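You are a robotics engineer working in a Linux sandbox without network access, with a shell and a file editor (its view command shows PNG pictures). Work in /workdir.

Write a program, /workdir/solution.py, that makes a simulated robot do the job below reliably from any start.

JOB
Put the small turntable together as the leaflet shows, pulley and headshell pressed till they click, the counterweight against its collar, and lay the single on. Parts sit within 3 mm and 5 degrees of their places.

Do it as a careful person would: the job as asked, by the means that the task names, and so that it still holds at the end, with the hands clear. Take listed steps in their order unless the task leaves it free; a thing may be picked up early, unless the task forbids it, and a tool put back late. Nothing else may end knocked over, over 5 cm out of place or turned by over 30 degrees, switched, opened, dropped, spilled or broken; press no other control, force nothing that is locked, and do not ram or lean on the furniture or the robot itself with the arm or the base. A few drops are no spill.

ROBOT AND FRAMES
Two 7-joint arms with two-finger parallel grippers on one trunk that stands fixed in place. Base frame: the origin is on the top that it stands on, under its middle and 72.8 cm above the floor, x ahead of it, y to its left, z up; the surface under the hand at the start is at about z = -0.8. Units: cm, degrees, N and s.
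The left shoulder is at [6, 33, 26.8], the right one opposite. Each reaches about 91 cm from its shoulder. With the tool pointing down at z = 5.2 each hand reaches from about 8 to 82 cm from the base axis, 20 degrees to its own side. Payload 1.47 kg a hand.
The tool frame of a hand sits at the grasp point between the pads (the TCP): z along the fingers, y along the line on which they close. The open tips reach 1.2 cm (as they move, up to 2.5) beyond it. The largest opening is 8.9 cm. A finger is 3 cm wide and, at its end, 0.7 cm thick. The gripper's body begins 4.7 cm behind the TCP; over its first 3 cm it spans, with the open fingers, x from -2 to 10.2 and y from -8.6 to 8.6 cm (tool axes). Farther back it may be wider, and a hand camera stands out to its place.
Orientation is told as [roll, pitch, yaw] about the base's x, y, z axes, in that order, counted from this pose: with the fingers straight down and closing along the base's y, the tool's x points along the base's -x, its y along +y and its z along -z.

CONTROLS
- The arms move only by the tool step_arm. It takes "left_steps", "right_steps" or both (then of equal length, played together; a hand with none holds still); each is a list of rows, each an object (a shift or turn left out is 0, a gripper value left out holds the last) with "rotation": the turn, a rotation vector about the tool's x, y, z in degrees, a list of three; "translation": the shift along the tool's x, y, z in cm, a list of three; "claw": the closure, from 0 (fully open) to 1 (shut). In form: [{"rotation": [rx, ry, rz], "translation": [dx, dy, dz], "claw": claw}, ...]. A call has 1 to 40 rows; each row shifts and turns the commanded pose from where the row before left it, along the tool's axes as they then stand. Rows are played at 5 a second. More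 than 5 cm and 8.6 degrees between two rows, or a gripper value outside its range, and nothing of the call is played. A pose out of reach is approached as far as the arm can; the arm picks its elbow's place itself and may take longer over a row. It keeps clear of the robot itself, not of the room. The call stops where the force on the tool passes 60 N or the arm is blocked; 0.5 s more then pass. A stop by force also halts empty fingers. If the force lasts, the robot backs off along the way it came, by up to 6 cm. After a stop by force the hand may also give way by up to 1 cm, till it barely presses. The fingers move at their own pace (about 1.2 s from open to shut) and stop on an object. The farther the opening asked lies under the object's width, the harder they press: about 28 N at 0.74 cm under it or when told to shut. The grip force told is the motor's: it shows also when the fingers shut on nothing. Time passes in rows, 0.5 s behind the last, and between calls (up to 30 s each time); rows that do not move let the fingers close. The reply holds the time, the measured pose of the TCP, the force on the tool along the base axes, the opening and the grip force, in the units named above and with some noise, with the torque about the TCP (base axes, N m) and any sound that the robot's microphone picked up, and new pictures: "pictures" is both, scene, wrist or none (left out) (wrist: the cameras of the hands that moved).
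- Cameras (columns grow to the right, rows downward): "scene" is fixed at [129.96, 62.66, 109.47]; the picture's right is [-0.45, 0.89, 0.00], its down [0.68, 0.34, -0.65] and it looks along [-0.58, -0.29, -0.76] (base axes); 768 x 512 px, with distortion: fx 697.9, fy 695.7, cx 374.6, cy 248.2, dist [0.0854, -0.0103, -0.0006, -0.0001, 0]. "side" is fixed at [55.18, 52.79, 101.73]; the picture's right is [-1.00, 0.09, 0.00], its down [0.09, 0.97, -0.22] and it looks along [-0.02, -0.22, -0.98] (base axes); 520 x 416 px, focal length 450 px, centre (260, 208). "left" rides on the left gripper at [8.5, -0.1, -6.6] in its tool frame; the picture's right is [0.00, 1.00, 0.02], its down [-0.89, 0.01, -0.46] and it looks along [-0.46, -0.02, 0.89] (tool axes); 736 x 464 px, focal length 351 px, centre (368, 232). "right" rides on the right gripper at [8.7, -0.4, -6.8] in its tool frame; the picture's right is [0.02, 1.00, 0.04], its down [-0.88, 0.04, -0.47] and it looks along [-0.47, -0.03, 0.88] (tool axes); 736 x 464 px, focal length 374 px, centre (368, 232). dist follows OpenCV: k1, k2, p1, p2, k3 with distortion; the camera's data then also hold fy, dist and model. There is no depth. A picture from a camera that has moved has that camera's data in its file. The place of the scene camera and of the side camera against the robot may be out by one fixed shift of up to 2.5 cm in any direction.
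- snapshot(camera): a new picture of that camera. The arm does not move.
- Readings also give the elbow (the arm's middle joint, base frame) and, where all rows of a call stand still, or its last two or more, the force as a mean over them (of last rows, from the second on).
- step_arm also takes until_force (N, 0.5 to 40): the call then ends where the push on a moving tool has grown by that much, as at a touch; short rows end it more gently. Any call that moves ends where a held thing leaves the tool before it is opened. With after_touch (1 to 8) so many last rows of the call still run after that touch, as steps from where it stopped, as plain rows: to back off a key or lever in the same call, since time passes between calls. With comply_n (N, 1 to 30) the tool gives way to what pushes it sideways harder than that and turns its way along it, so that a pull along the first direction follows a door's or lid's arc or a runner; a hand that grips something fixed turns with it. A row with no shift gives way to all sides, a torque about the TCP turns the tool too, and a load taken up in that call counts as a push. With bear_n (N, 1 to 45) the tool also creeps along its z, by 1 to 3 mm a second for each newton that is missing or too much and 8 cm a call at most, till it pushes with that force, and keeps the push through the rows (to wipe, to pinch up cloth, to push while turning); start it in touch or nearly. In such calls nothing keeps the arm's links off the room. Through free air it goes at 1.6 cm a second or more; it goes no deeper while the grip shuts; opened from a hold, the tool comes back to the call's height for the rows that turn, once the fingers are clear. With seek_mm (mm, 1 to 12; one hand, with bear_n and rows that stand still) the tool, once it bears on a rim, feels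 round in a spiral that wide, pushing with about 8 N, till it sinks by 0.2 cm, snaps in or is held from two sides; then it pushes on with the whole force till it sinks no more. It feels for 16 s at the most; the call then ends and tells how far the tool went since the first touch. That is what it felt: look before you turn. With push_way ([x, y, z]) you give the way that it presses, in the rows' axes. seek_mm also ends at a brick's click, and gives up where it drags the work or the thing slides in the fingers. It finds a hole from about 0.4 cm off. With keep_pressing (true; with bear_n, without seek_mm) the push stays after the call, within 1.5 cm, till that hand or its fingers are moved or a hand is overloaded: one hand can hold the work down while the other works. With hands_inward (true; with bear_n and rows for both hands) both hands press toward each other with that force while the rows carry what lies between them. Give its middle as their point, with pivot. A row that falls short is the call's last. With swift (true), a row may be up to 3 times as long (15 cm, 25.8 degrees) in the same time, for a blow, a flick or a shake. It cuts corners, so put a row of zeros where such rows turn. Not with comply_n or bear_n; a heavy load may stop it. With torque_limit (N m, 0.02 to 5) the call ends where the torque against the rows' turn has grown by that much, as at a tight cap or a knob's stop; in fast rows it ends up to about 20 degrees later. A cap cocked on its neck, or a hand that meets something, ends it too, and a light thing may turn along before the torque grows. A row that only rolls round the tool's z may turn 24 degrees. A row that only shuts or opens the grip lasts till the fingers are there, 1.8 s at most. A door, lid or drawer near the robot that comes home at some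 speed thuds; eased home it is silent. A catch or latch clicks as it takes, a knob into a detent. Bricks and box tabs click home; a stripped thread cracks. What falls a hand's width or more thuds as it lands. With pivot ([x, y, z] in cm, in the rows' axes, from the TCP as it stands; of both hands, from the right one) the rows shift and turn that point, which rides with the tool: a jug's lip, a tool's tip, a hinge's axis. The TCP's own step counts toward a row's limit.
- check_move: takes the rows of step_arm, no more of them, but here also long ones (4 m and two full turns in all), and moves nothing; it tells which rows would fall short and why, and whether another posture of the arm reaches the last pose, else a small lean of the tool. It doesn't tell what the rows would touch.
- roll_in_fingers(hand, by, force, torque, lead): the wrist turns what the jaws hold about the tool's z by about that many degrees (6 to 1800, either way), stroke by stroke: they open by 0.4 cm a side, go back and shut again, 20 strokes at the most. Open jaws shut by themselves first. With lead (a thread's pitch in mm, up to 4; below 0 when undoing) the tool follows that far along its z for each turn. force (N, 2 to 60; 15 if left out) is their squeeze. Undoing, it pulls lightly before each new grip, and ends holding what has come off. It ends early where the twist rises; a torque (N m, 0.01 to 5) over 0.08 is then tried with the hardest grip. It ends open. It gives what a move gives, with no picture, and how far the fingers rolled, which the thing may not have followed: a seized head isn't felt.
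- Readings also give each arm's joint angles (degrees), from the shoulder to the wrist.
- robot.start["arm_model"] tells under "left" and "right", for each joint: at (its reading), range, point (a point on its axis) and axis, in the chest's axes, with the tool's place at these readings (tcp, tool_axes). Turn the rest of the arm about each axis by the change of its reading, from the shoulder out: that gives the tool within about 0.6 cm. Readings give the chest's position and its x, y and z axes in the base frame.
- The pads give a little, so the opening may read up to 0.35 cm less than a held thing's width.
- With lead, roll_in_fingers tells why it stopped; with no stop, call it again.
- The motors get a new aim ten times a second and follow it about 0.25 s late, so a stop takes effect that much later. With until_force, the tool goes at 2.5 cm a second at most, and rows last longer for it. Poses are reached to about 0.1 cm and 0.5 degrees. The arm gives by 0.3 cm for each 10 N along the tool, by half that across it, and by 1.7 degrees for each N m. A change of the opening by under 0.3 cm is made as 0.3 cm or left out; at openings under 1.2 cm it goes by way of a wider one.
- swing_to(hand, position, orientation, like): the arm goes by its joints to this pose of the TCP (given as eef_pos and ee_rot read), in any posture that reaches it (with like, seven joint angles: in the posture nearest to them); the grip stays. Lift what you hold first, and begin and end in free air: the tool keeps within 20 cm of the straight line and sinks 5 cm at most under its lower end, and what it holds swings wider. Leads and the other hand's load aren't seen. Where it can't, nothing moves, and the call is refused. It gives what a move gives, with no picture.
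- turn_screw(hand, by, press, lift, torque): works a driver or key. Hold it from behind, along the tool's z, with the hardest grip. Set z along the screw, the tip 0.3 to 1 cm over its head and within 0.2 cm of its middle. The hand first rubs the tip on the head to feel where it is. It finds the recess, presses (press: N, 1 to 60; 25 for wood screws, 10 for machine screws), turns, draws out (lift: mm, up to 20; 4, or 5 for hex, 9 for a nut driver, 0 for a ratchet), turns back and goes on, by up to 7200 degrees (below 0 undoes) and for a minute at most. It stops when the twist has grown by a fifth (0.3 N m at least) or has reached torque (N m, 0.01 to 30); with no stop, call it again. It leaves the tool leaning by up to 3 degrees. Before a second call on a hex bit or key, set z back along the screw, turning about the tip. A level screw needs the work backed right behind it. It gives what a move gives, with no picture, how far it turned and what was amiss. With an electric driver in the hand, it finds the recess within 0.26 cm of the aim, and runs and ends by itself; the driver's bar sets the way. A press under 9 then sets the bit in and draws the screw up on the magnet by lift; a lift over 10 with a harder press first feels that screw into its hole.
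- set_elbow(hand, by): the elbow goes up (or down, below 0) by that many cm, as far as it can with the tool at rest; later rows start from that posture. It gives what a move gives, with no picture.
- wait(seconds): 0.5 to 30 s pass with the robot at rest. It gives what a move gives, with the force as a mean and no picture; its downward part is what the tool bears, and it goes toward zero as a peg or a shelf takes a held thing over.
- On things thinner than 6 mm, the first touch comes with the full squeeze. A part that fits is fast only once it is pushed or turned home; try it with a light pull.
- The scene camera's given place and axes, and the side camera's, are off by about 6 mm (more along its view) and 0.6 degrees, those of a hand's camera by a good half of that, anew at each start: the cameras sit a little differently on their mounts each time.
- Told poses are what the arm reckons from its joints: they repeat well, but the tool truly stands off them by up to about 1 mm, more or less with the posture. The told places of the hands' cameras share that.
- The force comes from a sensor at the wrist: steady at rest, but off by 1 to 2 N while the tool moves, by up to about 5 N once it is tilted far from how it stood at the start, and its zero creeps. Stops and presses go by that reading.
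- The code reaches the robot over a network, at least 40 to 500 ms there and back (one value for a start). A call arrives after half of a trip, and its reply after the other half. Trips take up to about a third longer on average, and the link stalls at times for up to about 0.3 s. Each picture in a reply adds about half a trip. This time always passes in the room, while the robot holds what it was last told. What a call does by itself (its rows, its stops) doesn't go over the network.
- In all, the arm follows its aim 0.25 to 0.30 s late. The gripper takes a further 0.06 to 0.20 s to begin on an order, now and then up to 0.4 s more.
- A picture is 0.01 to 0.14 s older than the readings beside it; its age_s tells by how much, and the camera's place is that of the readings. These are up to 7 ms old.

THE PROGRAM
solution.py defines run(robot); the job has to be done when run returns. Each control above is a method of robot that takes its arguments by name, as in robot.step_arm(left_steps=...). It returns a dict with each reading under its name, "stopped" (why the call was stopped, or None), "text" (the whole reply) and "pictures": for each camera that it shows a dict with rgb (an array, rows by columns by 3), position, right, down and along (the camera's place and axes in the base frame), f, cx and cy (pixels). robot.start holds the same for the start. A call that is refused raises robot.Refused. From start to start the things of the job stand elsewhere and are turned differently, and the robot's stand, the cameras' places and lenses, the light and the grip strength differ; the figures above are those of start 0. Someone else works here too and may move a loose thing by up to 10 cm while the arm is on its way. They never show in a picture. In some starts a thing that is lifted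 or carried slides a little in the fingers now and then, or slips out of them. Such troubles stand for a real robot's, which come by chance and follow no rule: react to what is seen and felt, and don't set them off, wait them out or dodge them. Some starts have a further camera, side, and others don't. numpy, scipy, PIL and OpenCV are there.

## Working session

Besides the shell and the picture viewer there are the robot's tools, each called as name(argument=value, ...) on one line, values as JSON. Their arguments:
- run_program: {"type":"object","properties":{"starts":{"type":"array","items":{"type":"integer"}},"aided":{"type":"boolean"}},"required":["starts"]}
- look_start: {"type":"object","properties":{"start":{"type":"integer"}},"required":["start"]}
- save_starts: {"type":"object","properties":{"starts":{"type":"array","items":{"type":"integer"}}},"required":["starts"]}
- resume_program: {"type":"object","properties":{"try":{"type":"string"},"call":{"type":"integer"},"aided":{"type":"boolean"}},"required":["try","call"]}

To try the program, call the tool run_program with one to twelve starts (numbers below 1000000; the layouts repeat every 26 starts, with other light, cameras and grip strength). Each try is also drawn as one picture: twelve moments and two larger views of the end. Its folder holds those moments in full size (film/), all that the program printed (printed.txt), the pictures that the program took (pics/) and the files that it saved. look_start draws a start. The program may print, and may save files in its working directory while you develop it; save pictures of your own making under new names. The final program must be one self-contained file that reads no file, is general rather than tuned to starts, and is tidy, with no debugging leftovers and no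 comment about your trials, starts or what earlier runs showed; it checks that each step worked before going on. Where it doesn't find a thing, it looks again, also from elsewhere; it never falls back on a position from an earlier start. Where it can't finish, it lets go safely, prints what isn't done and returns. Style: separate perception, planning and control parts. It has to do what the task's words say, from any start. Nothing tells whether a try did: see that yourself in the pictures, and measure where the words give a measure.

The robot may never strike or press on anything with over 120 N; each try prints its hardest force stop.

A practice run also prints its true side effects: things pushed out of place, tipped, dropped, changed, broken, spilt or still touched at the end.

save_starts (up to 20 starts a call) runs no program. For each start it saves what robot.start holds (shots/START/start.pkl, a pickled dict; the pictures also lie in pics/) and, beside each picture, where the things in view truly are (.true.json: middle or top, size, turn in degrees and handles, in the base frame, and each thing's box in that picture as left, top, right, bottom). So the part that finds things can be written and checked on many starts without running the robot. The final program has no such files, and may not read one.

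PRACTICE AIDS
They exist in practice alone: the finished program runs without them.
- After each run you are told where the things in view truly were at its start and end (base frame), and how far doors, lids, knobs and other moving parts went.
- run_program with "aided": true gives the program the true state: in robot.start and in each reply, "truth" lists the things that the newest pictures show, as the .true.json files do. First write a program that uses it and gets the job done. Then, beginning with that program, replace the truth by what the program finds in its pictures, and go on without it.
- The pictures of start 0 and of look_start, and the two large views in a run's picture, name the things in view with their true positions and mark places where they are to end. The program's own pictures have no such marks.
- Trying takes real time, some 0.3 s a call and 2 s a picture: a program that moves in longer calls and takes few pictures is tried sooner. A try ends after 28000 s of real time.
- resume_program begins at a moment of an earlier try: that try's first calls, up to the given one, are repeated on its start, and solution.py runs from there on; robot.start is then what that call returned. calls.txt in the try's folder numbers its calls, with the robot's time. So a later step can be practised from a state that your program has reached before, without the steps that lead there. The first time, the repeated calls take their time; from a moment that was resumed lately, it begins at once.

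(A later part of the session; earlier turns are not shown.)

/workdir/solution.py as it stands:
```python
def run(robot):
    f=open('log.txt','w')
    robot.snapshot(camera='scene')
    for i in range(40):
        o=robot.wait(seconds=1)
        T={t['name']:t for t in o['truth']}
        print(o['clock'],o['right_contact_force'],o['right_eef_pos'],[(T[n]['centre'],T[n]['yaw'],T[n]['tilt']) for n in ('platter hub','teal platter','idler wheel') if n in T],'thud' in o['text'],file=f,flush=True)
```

```bash
cd /workdir && wc -l src/*.py dev/*.py && cat dev/dbg.py dev/hook.py dev/ed.py build.sh
```

```text
   100 src/00_head.py
   191 src/10_solids.py
   181 src/12_models.py
   285 src/20_vision.py
    64 src/30_search.py
   234 src/32_parts.py
    64 src/34_layout.py
   206 src/40_kinematics.py
    65 src/42_views.py
   184 src/45_grasps.py
   187 src/47_handling.py
   187 src/60_arm.py
   193 src/70_cell.py
   367 src/80_job.py
    33 dev/base0.py
    21 dev/base1.py
     4 dev/chk.py
    42 dev/dbg.py
    13 dev/dropper.py
    14 dev/drops.py
    17 dev/dz.py
    21 dev/e1.py
    16 dev/e10.py
    28 dev/e11.py
    51 dev/e2.py
    65 dev/e3.py
   108 dev/e4.py
    21 dev/e5.py
    23 dev/e6.py
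    17 dev/e9.py
     7 dev/ed.py
    52 dev/hook.py
    31 dev/kin0.py
  2508 dev/lib.py
    10 dev/mkres.py
    43 dev/off.py
    24 dev/p1.py
    17 dev/p2.py
    25 dev/rect.py
    12 dev/resume.py
     2 dev/state.py
    41 dev/viz.py
  5774 total
# ---- dev helpers
import pickle, time
np.set_printoptions(precision=2,suppress=True,linewidth=200)
NAMES={'turntable plinth':'plinth','idler wheel':'idler','platter hub':'hub','teal platter':'platter','tone arm':'tone arm','counterweight':'counterweight','centre adaptor':'adaptor','vinyl single':'single','motor pulley':'pulley','headshell':'headshell','red work board':'board'}
def from_truth(things):
    B={}
    for t in things:
        n=NAMES.get(t['name'])
        if not n: continue
        c=np.array(t['centre']);y=t['yaw']
        B[n]=model(n,shift(c)@{'plinth':turn(Z,y)@shift(-4.9*Z),'idler':shift(-.5*Z),'hub':shift(-1.1*Z),'platter':shift(-.5*Z),'tone arm':turn(Z,y-90)@shift((-4,0,-1.5)),'counterweight':turn(Z,y)@turn(X,90),
          'adaptor':shift(-.7*Z),'single':shift(-.09*Z),'pulley':shift(-.7*Z),'headshell':turn(Z,y-90)@shift((-2.1,-.7,.17)),'board':turn(Z,y+180)@shift(-2.37*Z)}[n])
    return B
LOGF=None
def log(*a):
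    global LOGF
    if LOGF is None: LOGF=open('log.txt','w')
    print(*a,file=LOGF,flush=True)
class Spy:
    def __init__(s,r): s._r=r;s.start=r.start;s.Refused=r.Refused;s.n=0;s.truth={t['name']:t for t in r.start.get('truth') or []};s.last=None
    def __getattr__(s,k):
        f=getattr(s._r,k)
        def g(**kw):
            s.n+=1;o=f(**kw);s.last=o
            for t in o.get('truth') or []:
                p=s.truth.get(t['name']);s.truth[t['name']]=t
                if p and 'centre' in t and (np.linalg.norm(np.subtract(p['centre'],t['centre']))>.25): log('  ~',NAMES.get(t['name'],t['name']),p['centre'],'->',t['centre'],t.get('yaw'),t.get('tilt'))
            if 'left_eef_pos' in o:
                h='right' if 'right_steps' in kw or kw.get('hand')=='right' else 'left'
                ex=[l for l in o['text'].split('\n') if not l.startswith(('left_','right_','chest','clock','right joints allow','left joints allow','truth'))]
                opts={a:b for a,b in kw.items() if a not in('left_steps','right_steps','hand','position','orientation','like','push_way')}
                log(f"  #{s.n} {o['clock']} {h[0]} {k[:5]} {len(kw.get(h+'_steps',[]))} {opts or ''} p{o[h+'_eef_pos']} r{o[h+'_ee_rot']} F{o[h+'_contact_force']} w{o[h+'_width']} q{[round(x) for x in o[h+'_joint angles']]}".replace(', ',','),' | '.join(ex))
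            else: log(f"  #{s.n} snap {kw.get('camera')} v{len(VIEWLOG)}")
            return o
        return g
VIEWLOG=[]
_vi=View.__init__
def _vinit(s,picture,mount,fingers=()):
    _vi(s,picture,mount,fingers);s.index=len(VIEWLOG);VIEWLOG.append((picture,s))
View.__init__=_vinit
def dump_views(extra=None):
    pickle.dump(([({**p,'rgb':cv2.imencode('.png',np.ascontiguousarray(p['rgb']))[1]},v.mount.correction,[(f.name,f.frame,round(2*abs(f.solids[0].frame[1,3])-.65,1),len(f.solids)) for f in v.fingers]) for p,v in VIEWLOG],extra),open('log.pkl','wb'))
# ---- dev hooks: log what the program decides
import traceback
SPY=None;STATES=[]
def centre_of(b):
    c={'hub':1.1*Z,'tone arm':(4,0,1.5),'headshell':(2.1,.7,-.17),'plinth':4.9*Z}.get(b.name)
    return b.middle if c is None else carry(b.frame,c)
def vs(b):
    t=[v for k,v in SPY.truth.items() if NAMES.get(k)==b.name]
    s='%s %s tilt %.1f yaw %.1f'%(b.name,centre_of(b),angle_between(b.up,Z),heading(b.frame[:3,0]))
    return s+(' ERR %s (tilt %s yaw %s)'%(centre_of(b)-t[0]['centre'],t[0].get('tilt'),t[0].get('yaw')) if t else '')
def hook(owner,name,after=None,before=None):
    f=globals()[name] if owner is None else getattr(owner,name)
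    def g(*a,**k):
        if before: log(before(*a,**k))
        t=time.time();r=f(*a,**k)
        if after: log(name+':',after(r,*a,**k),'(%.0fs)'%(time.time()-t) if time.time()-t>3 and owner is None else '')
        return r
    if owner is None: globals()[name]=g
    else: setattr(owner,name,g)
def keep(s,tag):
    STATES.append((SPY.n,tag,s.name,[(b.name,b.frame) for b in s.scene.others()],list(s.scene.assembled),s.arm.held and (s.arm.held.name,s.arm.held.frame),s.arm.aim,s.arm.tool,s.arm.mount.correction,s.arm.mount.deck,s.bench.lookout.mount.correction,s.bench.lookout.tool))
    return '-- %s %s @%d'%(tag,s.name,SPY.n)
hook(Step,'attempt',before=lambda s,n:'==== '+keep(s,'attempt %d'%n))
for m in ('take','turn_over','offer','push_home','let_go','put_back','press_on'): hook(Step,m,before=lambda s,*a,m=m:keep(s,m))
hook(Step,'track_part',lambda r,*a:vs(r))
hook(Step,'measure_load',lambda r,s,*a:'%s | held %s %s'%(vs(s.arm.load()),s.arm.held.middle,s.arm.held.up),lambda s,*a:keep(s,'measure')+' held %s'%s.arm.held.middle)
hook(Step,'to_go',lambda r,*a:'%.2f'%r)
hook(Step,'sits',lambda r,s:'%s %s'%(r,np.round(s.fitting.shortfall(s.scene,s.scene[s.name]),2) if s.name in s.scene else ''))
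_bf,_wf=best_fit,wide_fit
hook(None,'best_fit',lambda r,*a:'%.2f %s'%(r[1],vs(r[0])))
def wide_fit(*a):
    global best_fit
    h,best_fit=best_fit,_bf
    try: return _wf(*a)
    finally: best_fit=h
hook(None,'wide_fit',lambda r,*a:'%.2f %s'%(r[1],vs(r[0])))
hook(Job,'inspect',before=lambda j,v:'==== '+keep(j.steps[-1],'inspect'))
import builtins
def print(*a,**k):
    builtins.print(*a,**k)
    if not k: log('!!',*a)
hook(None,'find_plinth',lambda r,*a:r and vs(r))
hook(None,'find_small_part',lambda r,n,*a:n+' '+str(r and vs(r)))
hook(None,'find_disc',lambda r,n,*a:n+' '+str(r and vs(r)))
hook(None,'plan_picking',lambda r,c,o,s,f:r and 'grasp %d side %.0f cost %.1f'%(f.grasps.index(r[1]) if r[1] in f.grasps else -1,heading((r[0].frame@r[1].tool)[:3,0]),grasp_cost(c,o,*r)))
_run=run
def run(robot):
    global SPY
    SPY=Spy(robot)
    try: _run(SPY)
    except Exception: log(traceback.format_exc());print(traceback.format_exc()[-500:])
    finally: dump_views(STATES)
def sub(p,*pairs):
    import glob
    p=glob.glob('/workdir/src/'+p+'*')[0] if p.isdigit() else p
    s=open(p).read()
    for a,b in zip(pairs[::2],pairs[1::2]):
        assert s.count(a)==1,(p,a,s.count(a));s=s.replace(a,b)
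    open(p,'w').write(s)
#!/bin/bash
cd /workdir; cat src/[0-9]*.py > dev/lib.py; cat src/[0-9]*.py "$@" > solution.py
```

```bash
cd /workdir && cat src/60*.py src/70*.py
```

```text
# ======================================================================================
# Control: the arms
# ======================================================================================


class Setback(Exception):
    """A step did not go as planned."""


def need(value, complaint):
    """The value, unless it is missing or false."""
    if value is None or value is False or value is np.False_:
        raise Setback(complaint)
    return value


class Arm:
    """One arm with its gripper and camera. It keeps track of its aim and of what it holds."""

    POINTING_DOWN = np.diag([-1.0, 1.0, -1.0])
    ROWS_PER_CALL = 40

    def __init__(self, robot, hand):
        self.robot, self.hand = robot, hand
        self.chain, self.mount = Chain(robot.start, hand), Mount()
        self.clicks, self.stuck = 0, False
        self.held, self.held_width, self.squeezing, self.lost = None, 0.0, False, None
        self._read(robot.start)
        self.aim, self.post, self.unloaded = self.tool, self.tool, self.force
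        self.camera = inverse(self.tool) @ View(robot.start["pictures"][hand], self.mount).told

    def _read(self, reply):
        angles = Rotation.from_euler("xyz", reply[f"{self.hand}_ee_rot"], degrees=True)
        self.tool = pose(angles.as_matrix() @ self.POINTING_DOWN, reply[f"{self.hand}_eef_pos"])
        self.joints = np.array(reply[f"{self.hand}_joint angles"])
        self.opening = float(np.clip(reply[f"{self.hand}_width"], 0, MAX_OPENING))
        self.force = np.array(reply.get(f"{self.hand}_mean force")
                              or reply[f"{self.hand}_contact_force"])
        self.stopped = reply["stopped"]
        self.clicks += "heard: snap" in reply["text"]
        if self.stopped:
            self.aim = self.tool
        if self.held and (self.opening < 0.3 * self.held_width
                          or "left the tool" in str(self.stopped)):
            self.held, self.lost = None, self.load()
            raise Setback("it slipped out of the fingers")

    def _play(self, rows, **options):
        self._read(self.robot.step_arm(**{f"{self.hand}_steps": rows}, **options))

    def follow(self, poses, **options):
        """Moves through the poses, one a row. Tells whether nothing stopped it."""
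        for first in range(0, len(poses), self.ROWS_PER_CALL):
            rows = []
            for goal in poses[first:first + self.ROWS_PER_CALL]:
                step, self.aim = inverse(self.aim) @ goal, goal
                rows.append({"translation": step[:3, 3].tolist(),
                             "rotation": vector_of(step).tolist()})
            self._play(rows, **options)
            if self.stopped:
                return False
        return True

    def move(self, *corners, pace=4.0, spin=8.0):
        """Moves along the corners, which it has to reach."""
        need(self.follow(spaced([self.aim, *corners], pace, spin)), "the arm was stopped")
        distance, angle = separation(self.aim, self.tool)
        self.stuck = distance > 2 or angle > 8
        if self.stuck:
            self.aim = self.tool
            raise Setback("the arm fell short")

    def rise_to(self, height):
        """Goes straight up to about a height, unless it is higher."""
        if self.aim[2, 3] < height:
            self.follow(spaced([self.aim, shift((height - self.aim[2, 3]) * Z) @ self.aim], 3, 8))
            self.aim = self.tool
        need(self.tool[2, 3] > height - 5, "the hand cannot rise")

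    def feel(self, *corners, force, pace):
        """Moves slowly along the corners till it touches something. Tells whether it did."""
        return not self.follow(spaced([self.aim, *corners], pace, 5 * pace), until_force=force)

    def settle(self, goal, way, tolerance=0.04):
        """Goes to the goal and corrects till the tool lies on the line through it along way."""
        self.move(goal, pace=1.5)
        for _ in range(4):
            miss = np.cross(self.tool[:3, 3] - goal[:3, 3], way)
            if np.linalg.norm(miss) < tolerance:
                break
            self.aim = between(self.aim, self.tool, 0.7)
            self.move(goal)

    def press(self, way, force, reach):
        """Pushes along a way, giving way sideways, till a click, the force or the reach's end."""
        unloaded, start, clicks = self.unloaded, self.tool[:3, 3], self.clicks
        for _ in range(30):
            load = self.force - unloaded
            push = -load @ way
            if self.clicks > clicks or push > force or (self.tool[:3, 3] - start) @ way > reach:
                break
            step = (0.08 - 0.2 * way[2]) * way + 0.03 * (load + push * way)
            if not self.follow([shift(step) @ self.aim]):
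                break

    def ease(self):
        """Stops pushing."""
        if np.linalg.norm(self.force - self.unloaded) > 1.5:
            self.move(self.tool, pace=0.5)

    def comb(self, depth):
        """Sets a disc down a little past its pin and draws it back in a zigzag till it catches."""
        ahead = unit(self.aim[:3, 2] * (1, 1, 0))
        start = shift(0.35 * ahead - depth * Z) @ self.aim
        self.move(shift(depth * Z) @ start, start, pace=0.3)
        self.follow([shift(0.45 * np.sin(10 * np.pi * share) * np.cross(Z, ahead)
                           - 0.8 * share * ahead) @ start for share in np.linspace(0, 1, 41)[1:]],
                    until_force=4)
        self.ease()
        pull = (self.force - self.unloaded) * (1, 1, 0)
        self.move(shift(np.clip(0.05 * pull, -0.2, 0.2)) @ self.aim)

    def seek(self, way):
        """Bears lightly along a way and feels round till the load sinks in."""
        self.follow([self.aim] * 5, bear_n=8, seek_mm=3, push_way=(way @ self.aim[:3, :3]).tolist())
        self.aim = self.tool

    def swing(self, goal):
        """Goes to the goal by the joints, into the usual posture."""
        joints = need(self.chain.posture(goal), "a pose is out of reach")
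        angles = Rotation.from_matrix(goal[:3, :3] @ self.POINTING_DOWN).as_euler("xyz", True)
        reply = self.robot.swing_to(hand=self.hand, position=goal[:3, 3].tolist(),
                                    orientation=angles.tolist(), like=joints.tolist())
        self.aim, self.stuck = goal, False
        self._read(reply)
        need(not self.stopped, "the arm was stopped")

    def raise_elbow(self):
        """Goes back into the usual posture on the spot, if it can."""
        if self.chain.posture(self.aim) is not None:
            with suppress(self.robot.Refused):
                self.swing(self.aim)

    def open_to(self, opening):
        self.held, self.squeezing = None, opening == 0
        self._play([{"claw": float(np.clip(1 - opening / MAX_OPENING, 0, 1))}])

    def grip(self, part, grasp):
        """Shuts the fingers on a part that lies between them as the grasp has it."""
        self.open_to(0)
        self.tare()
        if abs(self.opening - grasp.width) > min(0.4, 0.6 * grasp.width):
            self.open_to(grasp.opening)
            raise Setback("the fingers missed it")
        self.held, self.held_width = part.at(inverse(grasp.tool)), self.opening

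    def tare(self):
        """Stands still and takes the force felt as zero."""
        self.follow([self.aim] * 3)
        self.unloaded = self.force

    def load(self):
        """What it holds, in the base frame."""
        pads = self.tool @ shift((tip_reach(self.opening) - 0.6) * Z)
        return Body(self.held.name, self.held.solids, self.tool @ self.held.frame, pads)

    def correct_load(self, body):
        self.held = self.held.at(inverse(self.tool) @ body.frame)

    def riders(self):
        """Points on the hand and its load, in the tool's frame."""
        load = [carry(self.held.frame, skin(self.held.solids))] if self.held else []
        return np.concatenate([hand_skin(self.opening), *load])

    def body(self):
        return Body("hand", hand_solids(round(self.opening, 1)), self.tool)

    def limbs(self):
        return self.chain.body(self.joints)

    def look(self, *covers):
        """A view from its camera; covers are moving things that hide a part of the scene."""
        picture = self.robot.snapshot(camera=self.hand)["pictures"][self.hand]
        fingers = Body("fingers", self.body().solids[:6], self.tool)
        return View(picture, self.mount, [fingers, *covers, *([self.load()] if self.held else [])])


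# ======================================================================================
# Control: getting about and keeping track of things
# ======================================================================================


class Workbench:
    """The left arm, which works, the right one, which watches, and what they know of the scene."""

    # Points on the board to look at, and the wished side and lean of the camera.
    SURVEY = ((-27, 5, 0, -10), (-10, 10, 0, -10), (8, 10, 0, -15), (26, 10, 0, -25),
              (26, 10, 110, 0), (9, 11, 90, 0), (-9, 11, 90, 5), (-27, 9, 70, 0))
    ROUND = ((0, 10), (50, -25), (100, 10))
    CLEAR_HEIGHT, LOOKOUT_HEIGHT, BERTH = 24.0, 41.0, 2.0

    def __init__(self, robot):
        self.robot, self.scene = robot, Scene()
        self.arm, self.lookout = Arm(robot, "left"), Arm(robot, "right")
        self.trunk = [model("mast", pose()),
                      model("pillar", shift(self.arm.chain.shoulder * (1, 1, 0)))]

    @property
    def clicks(self):
        return self.arm.clicks + self.lookout.clicks

    def partner(self, arm):
        return self.arm if arm is self.lookout else self.lookout

    def obstacles(self, *ignored, arm=None, wary=False):
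        """What a hand must keep off; if wary, also wherever unseen things may stand."""
        zones = ["leaflet", "anything"] if wary else ["leaflet"]
        other = self.partner(arm)
        hand = other.body().at(other.tool @ shift(self.BERTH * Z))
        return Obstacles([*self.scene.others(*ignored), hand, other.limbs(), *self.trunk,
                          *(model(zone, self.scene["board"].frame) for zone in zones)])

    def travel(self, goal, arm=None, wary=False):
        """Takes a hand, by default the left, through free air to a pose."""
        arm, obstacles = arm or self.arm, self.obstacles(arm=arm, wary=wary)
        need(goal, "no pose is in reach")
        route = plan_route(arm.chain, arm.joints, arm.aim, goal, arm.riders(), obstacles)
        if route is None or arm.stuck:
            arm.rise_to(self.CLEAR_HEIGHT)
            above = self.scene["board"].position + self.CLEAR_HEIGHT * Z
            stage = plan_upright(arm.chain, obstacles, goal, above)
            arm.swing(goal if goal[2, 3] > self.CLEAR_HEIGHT else need(stage, "there is no way on"))
            route = plan_route(arm.chain, arm.joints, arm.aim, goal, arm.riders(), obstacles)
        need(route, "there is no way on")
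        while route:
            count = arm.chain.steady_stretch(route, arm.joints)
            arm.move(*route[:count])
            del route[:count]
            room, sway = obstacles.gaps(carry(arm.aim, arm.riders()), 3).min(), abs(arm.joints[2])
            if sway > 15 and room >= min(3, 0.6 + (sway / 30) ** 2):
                arm.raise_elbow()

    def back_off(self):
        """Draws the empty hand out from among the things and lets whatever moves come to rest."""
        arm = self.arm
        if arm.lost:
            self.scene.last_seen[arm.lost.name], arm.lost = arm.lost.middle, None
        if arm.squeezing and not arm.held:
            arm.tare()
            if arm.opening > 0.1:
                self.set_down()
        if not arm.held and self.obstacles().gaps(carry(arm.tool, arm.riders()), 2).min() < 2:
            arm.feel(shift(4 * unit(0.3 * Z - arm.tool[:3, 2])) @ arm.aim, force=15, pace=0.5)
        self.recall(self.lookout)
        self.robot.wait(seconds=2)

    def set_down(self):
        """Lowers whatever is in the fingers till it touches something, and lets go of it."""
        arm = self.arm
        arm.feel(shift((self.scene["board"].position - arm.aim[:3, 3]) * Z) @ arm.aim,
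                 force=3, pace=0.3)
        arm.open_to(arm.opening + 1)

    def view_of(self, point, distance, side, lean):
        arm = self.arm
        self.travel(plan_viewpoint(arm.chain, arm.camera, self.obstacles(wary=True), point,
                                   distance, side, lean), wary=True)
        if arm.opening < MAX_OPENING - 0.5:
            arm.open_to(MAX_OPENING)
        return arm.look()

    def sweep(self, variation):
        """Views of the whole board; each variation takes them from other places."""
        board, nudge = self.scene["board"].frame, (0, -8, 3)[variation % 3]
        return [self.view_of(carry(board, (x, y + nudge, 0)), 31 + min(variation, 4), side, lean)
                for x, y, side, lean in self.SURVEY]

    def find_work(self, variation):
        """Finds the board in the fixed cameras, then everything on it with the left hand's."""
        scene = self.scene
        if variation % 2 == 0 or "board" not in scene:
            views = [View(self.robot.snapshot(camera=camera)["pictures"][camera], Mount())
                     for camera in self.robot.start["pictures"] if camera != "right"]
            board, score = find_board(views, self.arm.chain.shoulder * Y / 3 + 50 * X, 50)
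            need(score > 0.25, "the board is not to be seen")
            scene.put(board)
        self.post_lookout()
        views = self.sweep(variation)
        self.arm.post = self.arm.aim
        scene.put(*find_layout(views, scene["board"].position))
        need("plinth" in scene, "the plinth is not to be seen")
        review(scene, PARTS, views, scene["board"].position, 48)
        self.post_lookout()
        landmarks = [scene[name] for name in ("board", "plinth", *STANDS) if name in scene]
        calibrate_by_edges([self.watch()], landmarks, np.zeros(6), FAR[2:], scene.others())

    def post_lookout(self):
        """Puts the right hand's camera over the leaflet, facing the plinth."""
        arm, board = self.lookout, self.scene["board"].frame
        goal = plan_lookout(arm.chain, arm.camera, arm.joints, Obstacles([model("leaflet", board)]),
                            *carry(board, [(-14, -30, 45), (0, -3, 6)]))
        arm.post = need(goal, "the right hand has no place to watch from")
        if separation(arm.aim, goal)[1] > 20:
            arm.rise_to(self.LOOKOUT_HEIGHT)
        arm.swing(goal)

    def recall(self, arm):
        """Brings an empty hand back to its post, if it is away and there is a way."""
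        for _ in range(2):
            if separation(arm.aim, arm.post)[0] > 1:
                with suppress(Setback, self.robot.Refused):
                    self.travel(arm.post, arm)
                    arm.open_to(MAX_OPENING)

    @contextmanager
    def plinth_held(self, pusher):
        """The pusher's partner bears on the deck meanwhile, so that the plinth cannot slide."""
        arm = self.partner(pusher)
        goal = plan_steadying(arm.chain, self.obstacles(arm=arm), self.scene["plinth"],
                              pusher.limbs())
        above = need(goal, "the other hand cannot reach the plinth") @ shift(-7 * Z)
        arm.open_to(0)
        try:
            self.travel(above, arm)
            arm.tare()
            need(arm.feel(goal @ shift(0.6 * Z), force=4, pace=0.4), "the deck is not to be felt")
            need(separation(arm.tool, goal)[0] < 1.8, "the other hand met something")
            arm.press(-Z, 35, 1)
            yield
        finally:
            pusher.ease()
            if arm.tool[2, 3] < above[2, 3]:
                arm.move(arm.tool, above, pace=1.5)
            self.recall(arm)

    def watch(self):
        """A view from the lookout."""
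        return self.lookout.look(self.arm.body(), *([self.arm.load()] if self.arm.held else []))

    def loose(self):
        """What is known but not part of the assembly."""
        return self.scene.others(*self.scene.assembled)

    def relocate_assembly(self):
        """Looks from the lookout whether the plinth is still in its place, and finds it if not."""
        views, assembly = [self.watch()], self.scene.assembly()
        if edge_support(assembly, views, self.loose(), 1.5) < SURE:
            found, support = wide_fit(assembly, views, SLIDING, self.loose())
            if support < LIKELY:
                found = find_plinth(assembly, views, assembly.position, 14, SLIDING) or assembly
            self.scene.move_assembly(found.frame)

    def track_assembly(self, views):
        """Fits the plinth and what it carries to close views."""
        assembly, support = best_fit(self.scene.assembly(), views, (1, 1, 0.2, 0.2, 0.2, 3),
                                     self.loose())
        need(support > LIKELY, "the plinth is not where it was")
        self.scene.move_assembly(assembly.frame)

    def look_around(self, point, variation, distance=28):
        return [self.view_of(point, distance, side + (0, -40, 40)[variation % 3], lean)
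                for side, lean in self.ROUND]

    def search(self, name, variation):
        """Looks for a part round where it was last, then over the whole board."""
        scene = self.scene
        names = [name, *(part for part in PARTS if part not in (name, *scene.assembled))]
        if name in scene.last_seen:
            spot = scene.last_seen[name] * (1, 1, 0)
            spot += floor_under(np.array([spot]), scene.others())[0].clip(-1) * Z
            views = self.look_around(spot, variation, 27 + model(name, pose()).extent)
            if scene["plinth"].distance(np.array([spot]))[0] < 6:
                with suppress(Setback):
                    self.track_assembly(views)
            review(scene, names, views, spot, 16)
        if name not in scene:
            review(scene, names, self.sweep(variation), scene["board"].position, 48)
        need(name in scene, "it is not to be seen")
```

```bash
cd /workdir && cat src/80*.py
```

```text
# ======================================================================================
# Control: the job
# ======================================================================================


class Step:
    """Takes one part, fits it and checks that it sits."""

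    NEAR_ENOUGH = 0.25
    # How far a part may have shifted and turned in the fingers.
    STEADY = (0.1, 0.05, 0.05, 0.05, 0.1, 0.1)
    PINCH_SLIDING = (0.5, 0.05, 0.3, 1, 6, 3)
    DISC_SLIDING = (1, 0, 1, 4, 0, 2)
    # How far it may lie off its seat once it is let go.
    SETTLING = (0.25, 0.25, 0.25, 1, 1, 2)

    def __init__(self, bench, fitting):
        self.bench, self.arm, self.scene = bench, bench.arm, bench.scene
        self.fitting, self.name = fitting, fitting.name
        self.spin, self.earlier_clicks = pose(), np.inf
        self.taken_at, self.goes_in_grip = None, 0

    @property
    def clicked(self):
        return self.bench.clicks > self.earlier_clicks

    def attempt(self, number):
        """One go at the step, from whatever state the last one left."""
        if number or self.name not in self.scene:
            self.take_stock(number)
        if not self.sits() and not self.wants_pressing():
            if not self.arm.held:
                self.take()
            if not self.engaged(self.arm.load()):
                self.offer()
            self.push_home()
            self.let_go()
        if self.wants_pressing():
            self.press_on()
        need(self.sits(), "it does not sit")
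        if self.scene[self.name].is_round or self.clicked:
            self.scene.put(self.fitting.seated(self.scene))
        self.scene.assembled.append(self.name)

    def take_stock(self, number):
        self.bench.back_off()
        self.bench.relocate_assembly()
        self.goes_in_grip += 1
        if self.arm.held and self.goes_in_grip > 1:
            self.put_back()
        if not self.arm.held:
            self.bench.search(self.name, number)

    def give_up(self, number):
        if self.arm.held and number == 0:
            self.put_back()
        elif self.arm.held:
            self.bench.set_down()
        self.bench.back_off()

    def still_sits(self, views):
        """Whether a later look at the fitted part finds nothing amiss."""
        part, support = wide_fit(self.scene[self.name], views, self.SETTLING, self.scene.others())
        self.scene.put(part)
        return support > 0.3 and self.sits()

    def sits(self):
        """Whether the part is known to be in its seat, and has clicked if it should."""
        if self.name not in self.scene:
            return False
        part, seated = self.scene[self.name], self.fitting.seated(self.scene)
        if self.fitting.button:
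            return self.clicked and self.engaged(part)
        to_go, aside = self.fitting.shortfall(self.scene, part)
        if not self.engaged(part) or max(to_go, aside) > self.NEAR_ENOUGH:
            return False
        askew = min(separation(twin.frame, seated.frame)[1] for twin in twins(self.fitting, part))
        if part.is_round:
            askew = min(angle_between(twin.up, seated.up) for twin in twins(self.fitting, part))
        return askew < 3 + 6 / part.extent ** 2

    def wants_pressing(self):
        """Whether the part is on its pin and has only to be pressed home."""
        return (self.fitting.button and not self.clicked
                and self.name in self.scene and self.engaged(self.scene[self.name]))

    def engaged(self, part):
        """Whether the part is already some way onto its pin."""
        to_go, aside = self.fitting.shortfall(self.scene, part)
        return aside < 0.5 and -0.5 < to_go < self.fitting.travel - 0.3

    def track_part(self, views):
        part = confirmed(self.scene[self.name], views, self.scene.others(), (1, 1, 0.2, 3, 3, 10))
        need(part and belief(part, views[-1:], self.scene.others()) > 0.3, "it is not where it was")
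        self.scene.put(part)
        return part

    def look_closely(self, tool, part):
        arm = self.arm
        self.bench.travel(plan_close_look(arm.chain, arm.camera, self.bench.obstacles(),
                                          arm.riders(), tool, part))
        return arm.look()

    def take(self):
        """Picks the part up so that it can be fitted, turning it over first where need be."""
        for _ in range(3):
            situation = self.arm.chain, self.bench.obstacles(self.name), self.scene, self.fitting
            plan = plan_picking(*situation)
            if plan:
                return self.pick(*plan)
            self.turn_over(*need(plan_turning(*situation), "there is no way to grasp it"))
        raise Setback("it will not lie right")

    def turn_over(self, grasp, goal):
        self.pick(self.scene[self.name], grasp)
        self.bench.travel(shift(2 * Z) @ goal)
        self.scene.last_seen[self.name] = self.arm.load().middle
        self.bench.set_down()
        self.arm.move(self.arm.aim @ shift(-4 * Z), pace=1)
        self.bench.search(self.name, 0)

    def pick(self, part, grasp):
        arm, bench = self.arm, self.bench
        self.scene.put(part)
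        arm.open_to(max(grasp.opening, 4))
        views = [self.look_closely(grasp.path(part)[1], part)]
        part = self.track_part(views)
        arm.open_to(grasp.opening)
        bench.travel(grasp.path(part)[0])
        part = self.track_part([*views, arm.look()])
        hover, *path = grasp.path(part)
        arm.settle(hover, hover[:3, 2], 0.06)
        if arm.feel(*path, force=7, pace=0.4):
            need(separation(arm.tool, path[-1])[0] < 0.25, "the fingers met something")
            arm.move(shift(0.15 * Z) @ arm.aim)
        arm.grip(part, grasp)
        self.scene.forget(self.name)
        self.taken_at, self.goes_in_grip = arm.aim, 0
        self.spin = turn(Z, heading((inverse(self.fitting.seated(self.scene).frame) @ part.frame)[:3, 0]))
        if not self.engaged(part):
            arm.move(grasp.lifted(arm.aim), pace=1, spin=4)

    def put_back(self):
        """Lets go of the part: on its pin if it is on, else where it was taken from."""
        arm = self.arm
        if not self.engaged(arm.load()):
            self.bench.travel(shift(3 * Z) @ self.taken_at)
            arm.feel(self.taken_at, force=4, pace=0.2)
        self.scene.put(model(self.name, arm.load().frame))
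        self.release()

    def release(self):
        arm = self.arm
        arm.open_to(arm.opening + self.fitting.slack)
        arm.move(arm.aim @ shift(-4 * Z), pace=1)

    def goal(self, gap):
        return self.fitting.tool_at(self.scene, self.spin, self.arm.held.frame, gap)

    def plan_spin(self):
        arm = self.arm
        spin, _ = plan_placing(arm.chain, self.bench.obstacles(), self.scene, self.fitting,
                               arm.held.frame, arm.opening)
        self.spin = need(spin, "it cannot be fitted as it is held")

    def measure_load(self, view, freedom):
        """Fits the part in the fingers, as having stayed put unless it has plainly slid."""
        load, support = best_fit(self.arm.load(), [view], self.STEADY, self.scene.others())
        slid = wide_fit(self.arm.load(), [view], freedom, self.scene.others())
        if slid[1] > support + 0.08 or self.fitting.is_disc:
            load, support = slid
        need(support > 0.3, "it is not to be made out in the fingers")
        self.arm.correct_load(load)
        view.fingers = [*apart_from(load, view.fingers), load]

    def watch_assembly(self):
        """A view from the lookout, lined up with the assembly as the left hand knows it."""
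        view, assembly = self.bench.watch(), self.scene.assembly()
        need(edge_support(assembly, [view], self.bench.loose(), 3) > 0.3,
             "the plinth is not where it was")
        calibrate_by_edges([view], [assembly], np.zeros(6), NEAR, self.bench.loose())
        return view

    def track_seat(self, views):
        """Fits the assembly, and the part's carrier within its play, to close views."""
        scene, carrier = self.scene, self.fitting.carrier
        self.bench.track_assembly(views)
        if carrier != "plinth":
            scene.put(best_fit(scene[carrier], views, (0.1, 0.1, 0.1, 1, 1, 2), scene.others())[0])

    def offer(self):
        """Brings the part before its seat and lines the two up."""
        arm, bench, fitting, scene = self.arm, self.bench, self.fitting, self.scene
        self.earlier_clicks = bench.clicks
        self.plan_spin()
        if fitting.is_disc:
            scene.put(fit(scene[fitting.carrier], [self.watch_assembly()], (0.1, 0.1, 0, 0, 0, 0),
                          scene.others()))
            for gap in (fitting.travel + 3.5, fitting.travel + 0.8):
                bench.travel(self.goal(gap))
                self.measure_load(self.watch_assembly(), self.DISC_SLIDING)
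        else:
            views = [self.look_closely(self.goal(0), model(self.name, fitting.seated(scene).frame))]
            self.measure_load(views[0], self.PINCH_SLIDING)
            bench.track_assembly(views)
            bench.travel(self.goal(fitting.travel + 1))
            views.append(arm.look())
            self.measure_load(views[1], self.PINCH_SLIDING)
            self.track_seat(views)
        self.line_up()

    def line_up(self, offset=ORIGIN):
        self.arm.settle(shift(offset) @ self.goal(self.fitting.travel + 0.3),
                        self.fitting.direction(self.scene))

    def to_go(self):
        return (self.goal(0)[:3, 3] - self.arm.tool[:3, 3]) @ self.fitting.direction(self.scene)

    def advance(self):
        """Moves the part along its way till it touches or should be home."""
        way = self.fitting.direction(self.scene)
        self.arm.feel(shift((self.to_go() + 0.15) * way) @ self.arm.aim, force=4, pace=0.1)

    def disc_hangs(self):
        """Whether the lookout sees the disc higher than it should be by now."""
        disc, _ = wide_fit(self.arm.load(), [self.watch_assembly()], self.DISC_SLIDING,
                           self.scene.others())
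        return (disc.position - (self.goal(0) @ self.arm.held.frame)[:3, 3])[2] > 0.4

    def lower_disc(self):
        """Lowers a disc over its pin, combing for it where need be. Tells whether it is on."""
        for trial in range(4):
            if trial or self.fitting.snug:
                self.arm.comb(0.85)
            self.advance()
            if not self.disc_hangs():
                return True
            self.arm.move(self.goal(self.fitting.travel + 0.8), pace=0.4)
            self.measure_load(self.watch_assembly(), self.DISC_SLIDING)
            self.line_up()
        return False

    def lower_part(self):
        """Lowers a small part, feeling for its seat where it catches. Tells whether it is on."""
        self.advance()
        for _ in range(2):
            if self.to_go() > 0.45:
                self.arm.seek(-Z)
                self.advance()
        return self.engaged(self.arm.load())

    def thread_part(self):
        """Slides a part onto the loose tone arm, trying again beside where it butts."""
        side = np.cross(self.fitting.direction(self.scene), Z)
        for across, up in ((0, 0), (0, -1), (1, 0.5), (-1, 0.5), (0, 1.5), (-1.5, -1), (1.5, -1)):
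            self.line_up(0.11 * (across * side + up * Z))
            self.advance()
            if self.engaged(self.arm.load()):
                return True
        return False

    def push_home(self):
        """Puts the part into its seat. What goes on sideways is pressed home in the grip."""
        arm, fitting, way = self.arm, self.fitting, self.fitting.direction(self.scene)
        arm.tare()
        slide_on = (self.lower_disc if fitting.is_disc else
                    self.lower_part if fitting.goes_down else self.thread_part)
        if self.engaged(arm.load()):
            self.advance()
        elif not slide_on():
            arm.move(self.goal(fitting.travel + 1), pace=0.5)
            raise Setback("it did not go on")
        if not fitting.goes_down and not self.clicked:
            arm.press(way, 4, self.to_go() + 0.3)
            stiff = not self.clicked if fitting.button else self.to_go() > 0.2
            if stiff and (self.pusher() is arm or not fitting.button):
                with suppress(Setback), self.bench.plinth_held(arm):
                    arm.press(way, 25, max(self.to_go(), 0) + 0.6)
        arm.ease()

    def let_go(self):
        """Opens, draws back and looks where the part is."""
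        self.scene.put(self.fitting.seated(self.scene))
        self.release()
        self.examine([self.watch_assembly() if self.fitting.is_disc else self.arm.look()])

    def examine(self, views):
        """Fits the part, which should be in its seat, to the views."""
        if not self.fitting.goes_down:
            self.track_seat(views)
        seated = self.fitting.seated(self.scene)
        part, support = wide_fit(seated, views, self.SETTLING, self.scene.others())
        self.scene.put(part)
        need(support > LIKELY, "it is not to be seen in its seat")

    def pusher(self):
        """The arm on whose side the push begins: it does not cross the one that steadies."""
        return self.bench.lookout if self.fitting.direction(self.scene)[1] > 0.5 else self.arm

    def press_on(self):
        """Presses on the part with shut fingers till it clicks."""
        arm, bench, fitting = self.pusher(), self.bench, self.fitting
        way = fitting.direction(self.scene)
        bench.recall(bench.partner(arm))
        goal = plan_pressing(arm.chain, bench.obstacles(self.name, arm=arm), arm.aim, self.scene,
                             fitting)
        before = shift(-2 * way) @ need(goal, "there is no way to press it")
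        arm.open_to(0)
        bench.travel(before, arm)
        with bench.plinth_held(arm) if fitting.needs_steadying else nullcontext():
            arm.tare()
            arm.feel(shift(0.2 * way) @ goal, force=4, pace=0.2)
            if not self.clicked:
                arm.press(way, 52 if fitting.goes_down else 30, 0.6)
            arm.move(arm.tool, before, pace=0.7)
        bench.recall(bench.lookout)


class Job:
    """Fits the parts in the leaflet's order and goes over the whole at the end."""

    ATTEMPTS, ROUNDS = 9, 2
    IN_VIEW_AT_THE_END = ("tone arm", "counterweight", "headshell", "single")

    def __init__(self, bench):
        self.bench, self.scene = bench, bench.scene
        self.steps = [Step(bench, fitting) for fitting in FITTINGS]

    def persist(self, task, attempt, attempts=ATTEMPTS):
        """Repeats an attempt till it succeeds. Tells whether it did."""
        for number in range(attempts):
            try:
                attempt(number)
                return True
            except (Setback, self.bench.robot.Refused) as setback:
                print(f"{task}: {setback}")
        return False

    def open_steps(self):
        return [step for step in self.steps if step.name not in self.scene.assembled]

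    def inspect(self, variation):
        """Looks at the finished turntable from three sides and reopens steps that came undone."""
        views = self.bench.look_around(carry(self.scene["plinth"].frame, (3, 0, 8)), variation)
        self.bench.track_assembly(views)
        for step in self.steps:
            if step.name in self.IN_VIEW_AT_THE_END and not step.still_sits(views):
                print(f"{step.name}: it has come out of its seat")
                self.scene.assembled.remove(step.name)

    def assemble(self):
        for _ in range(self.ROUNDS):
            for step in self.open_steps():
                if not self.persist(step.name, step.attempt):
                    self.persist("letting go", step.give_up, 3)
                    return
            self.persist("the last look", self.inspect, 3)
            if not self.open_steps():
                return


def run(robot):
    job = Job(Workbench(robot))
    if job.persist("finding the work", job.bench.find_work):
        job.assemble()
    missing = [step.name for step in job.open_steps()]
    print(f"Not fitted: {', '.join(missing)}." if missing else "The turntable is put together.")
```

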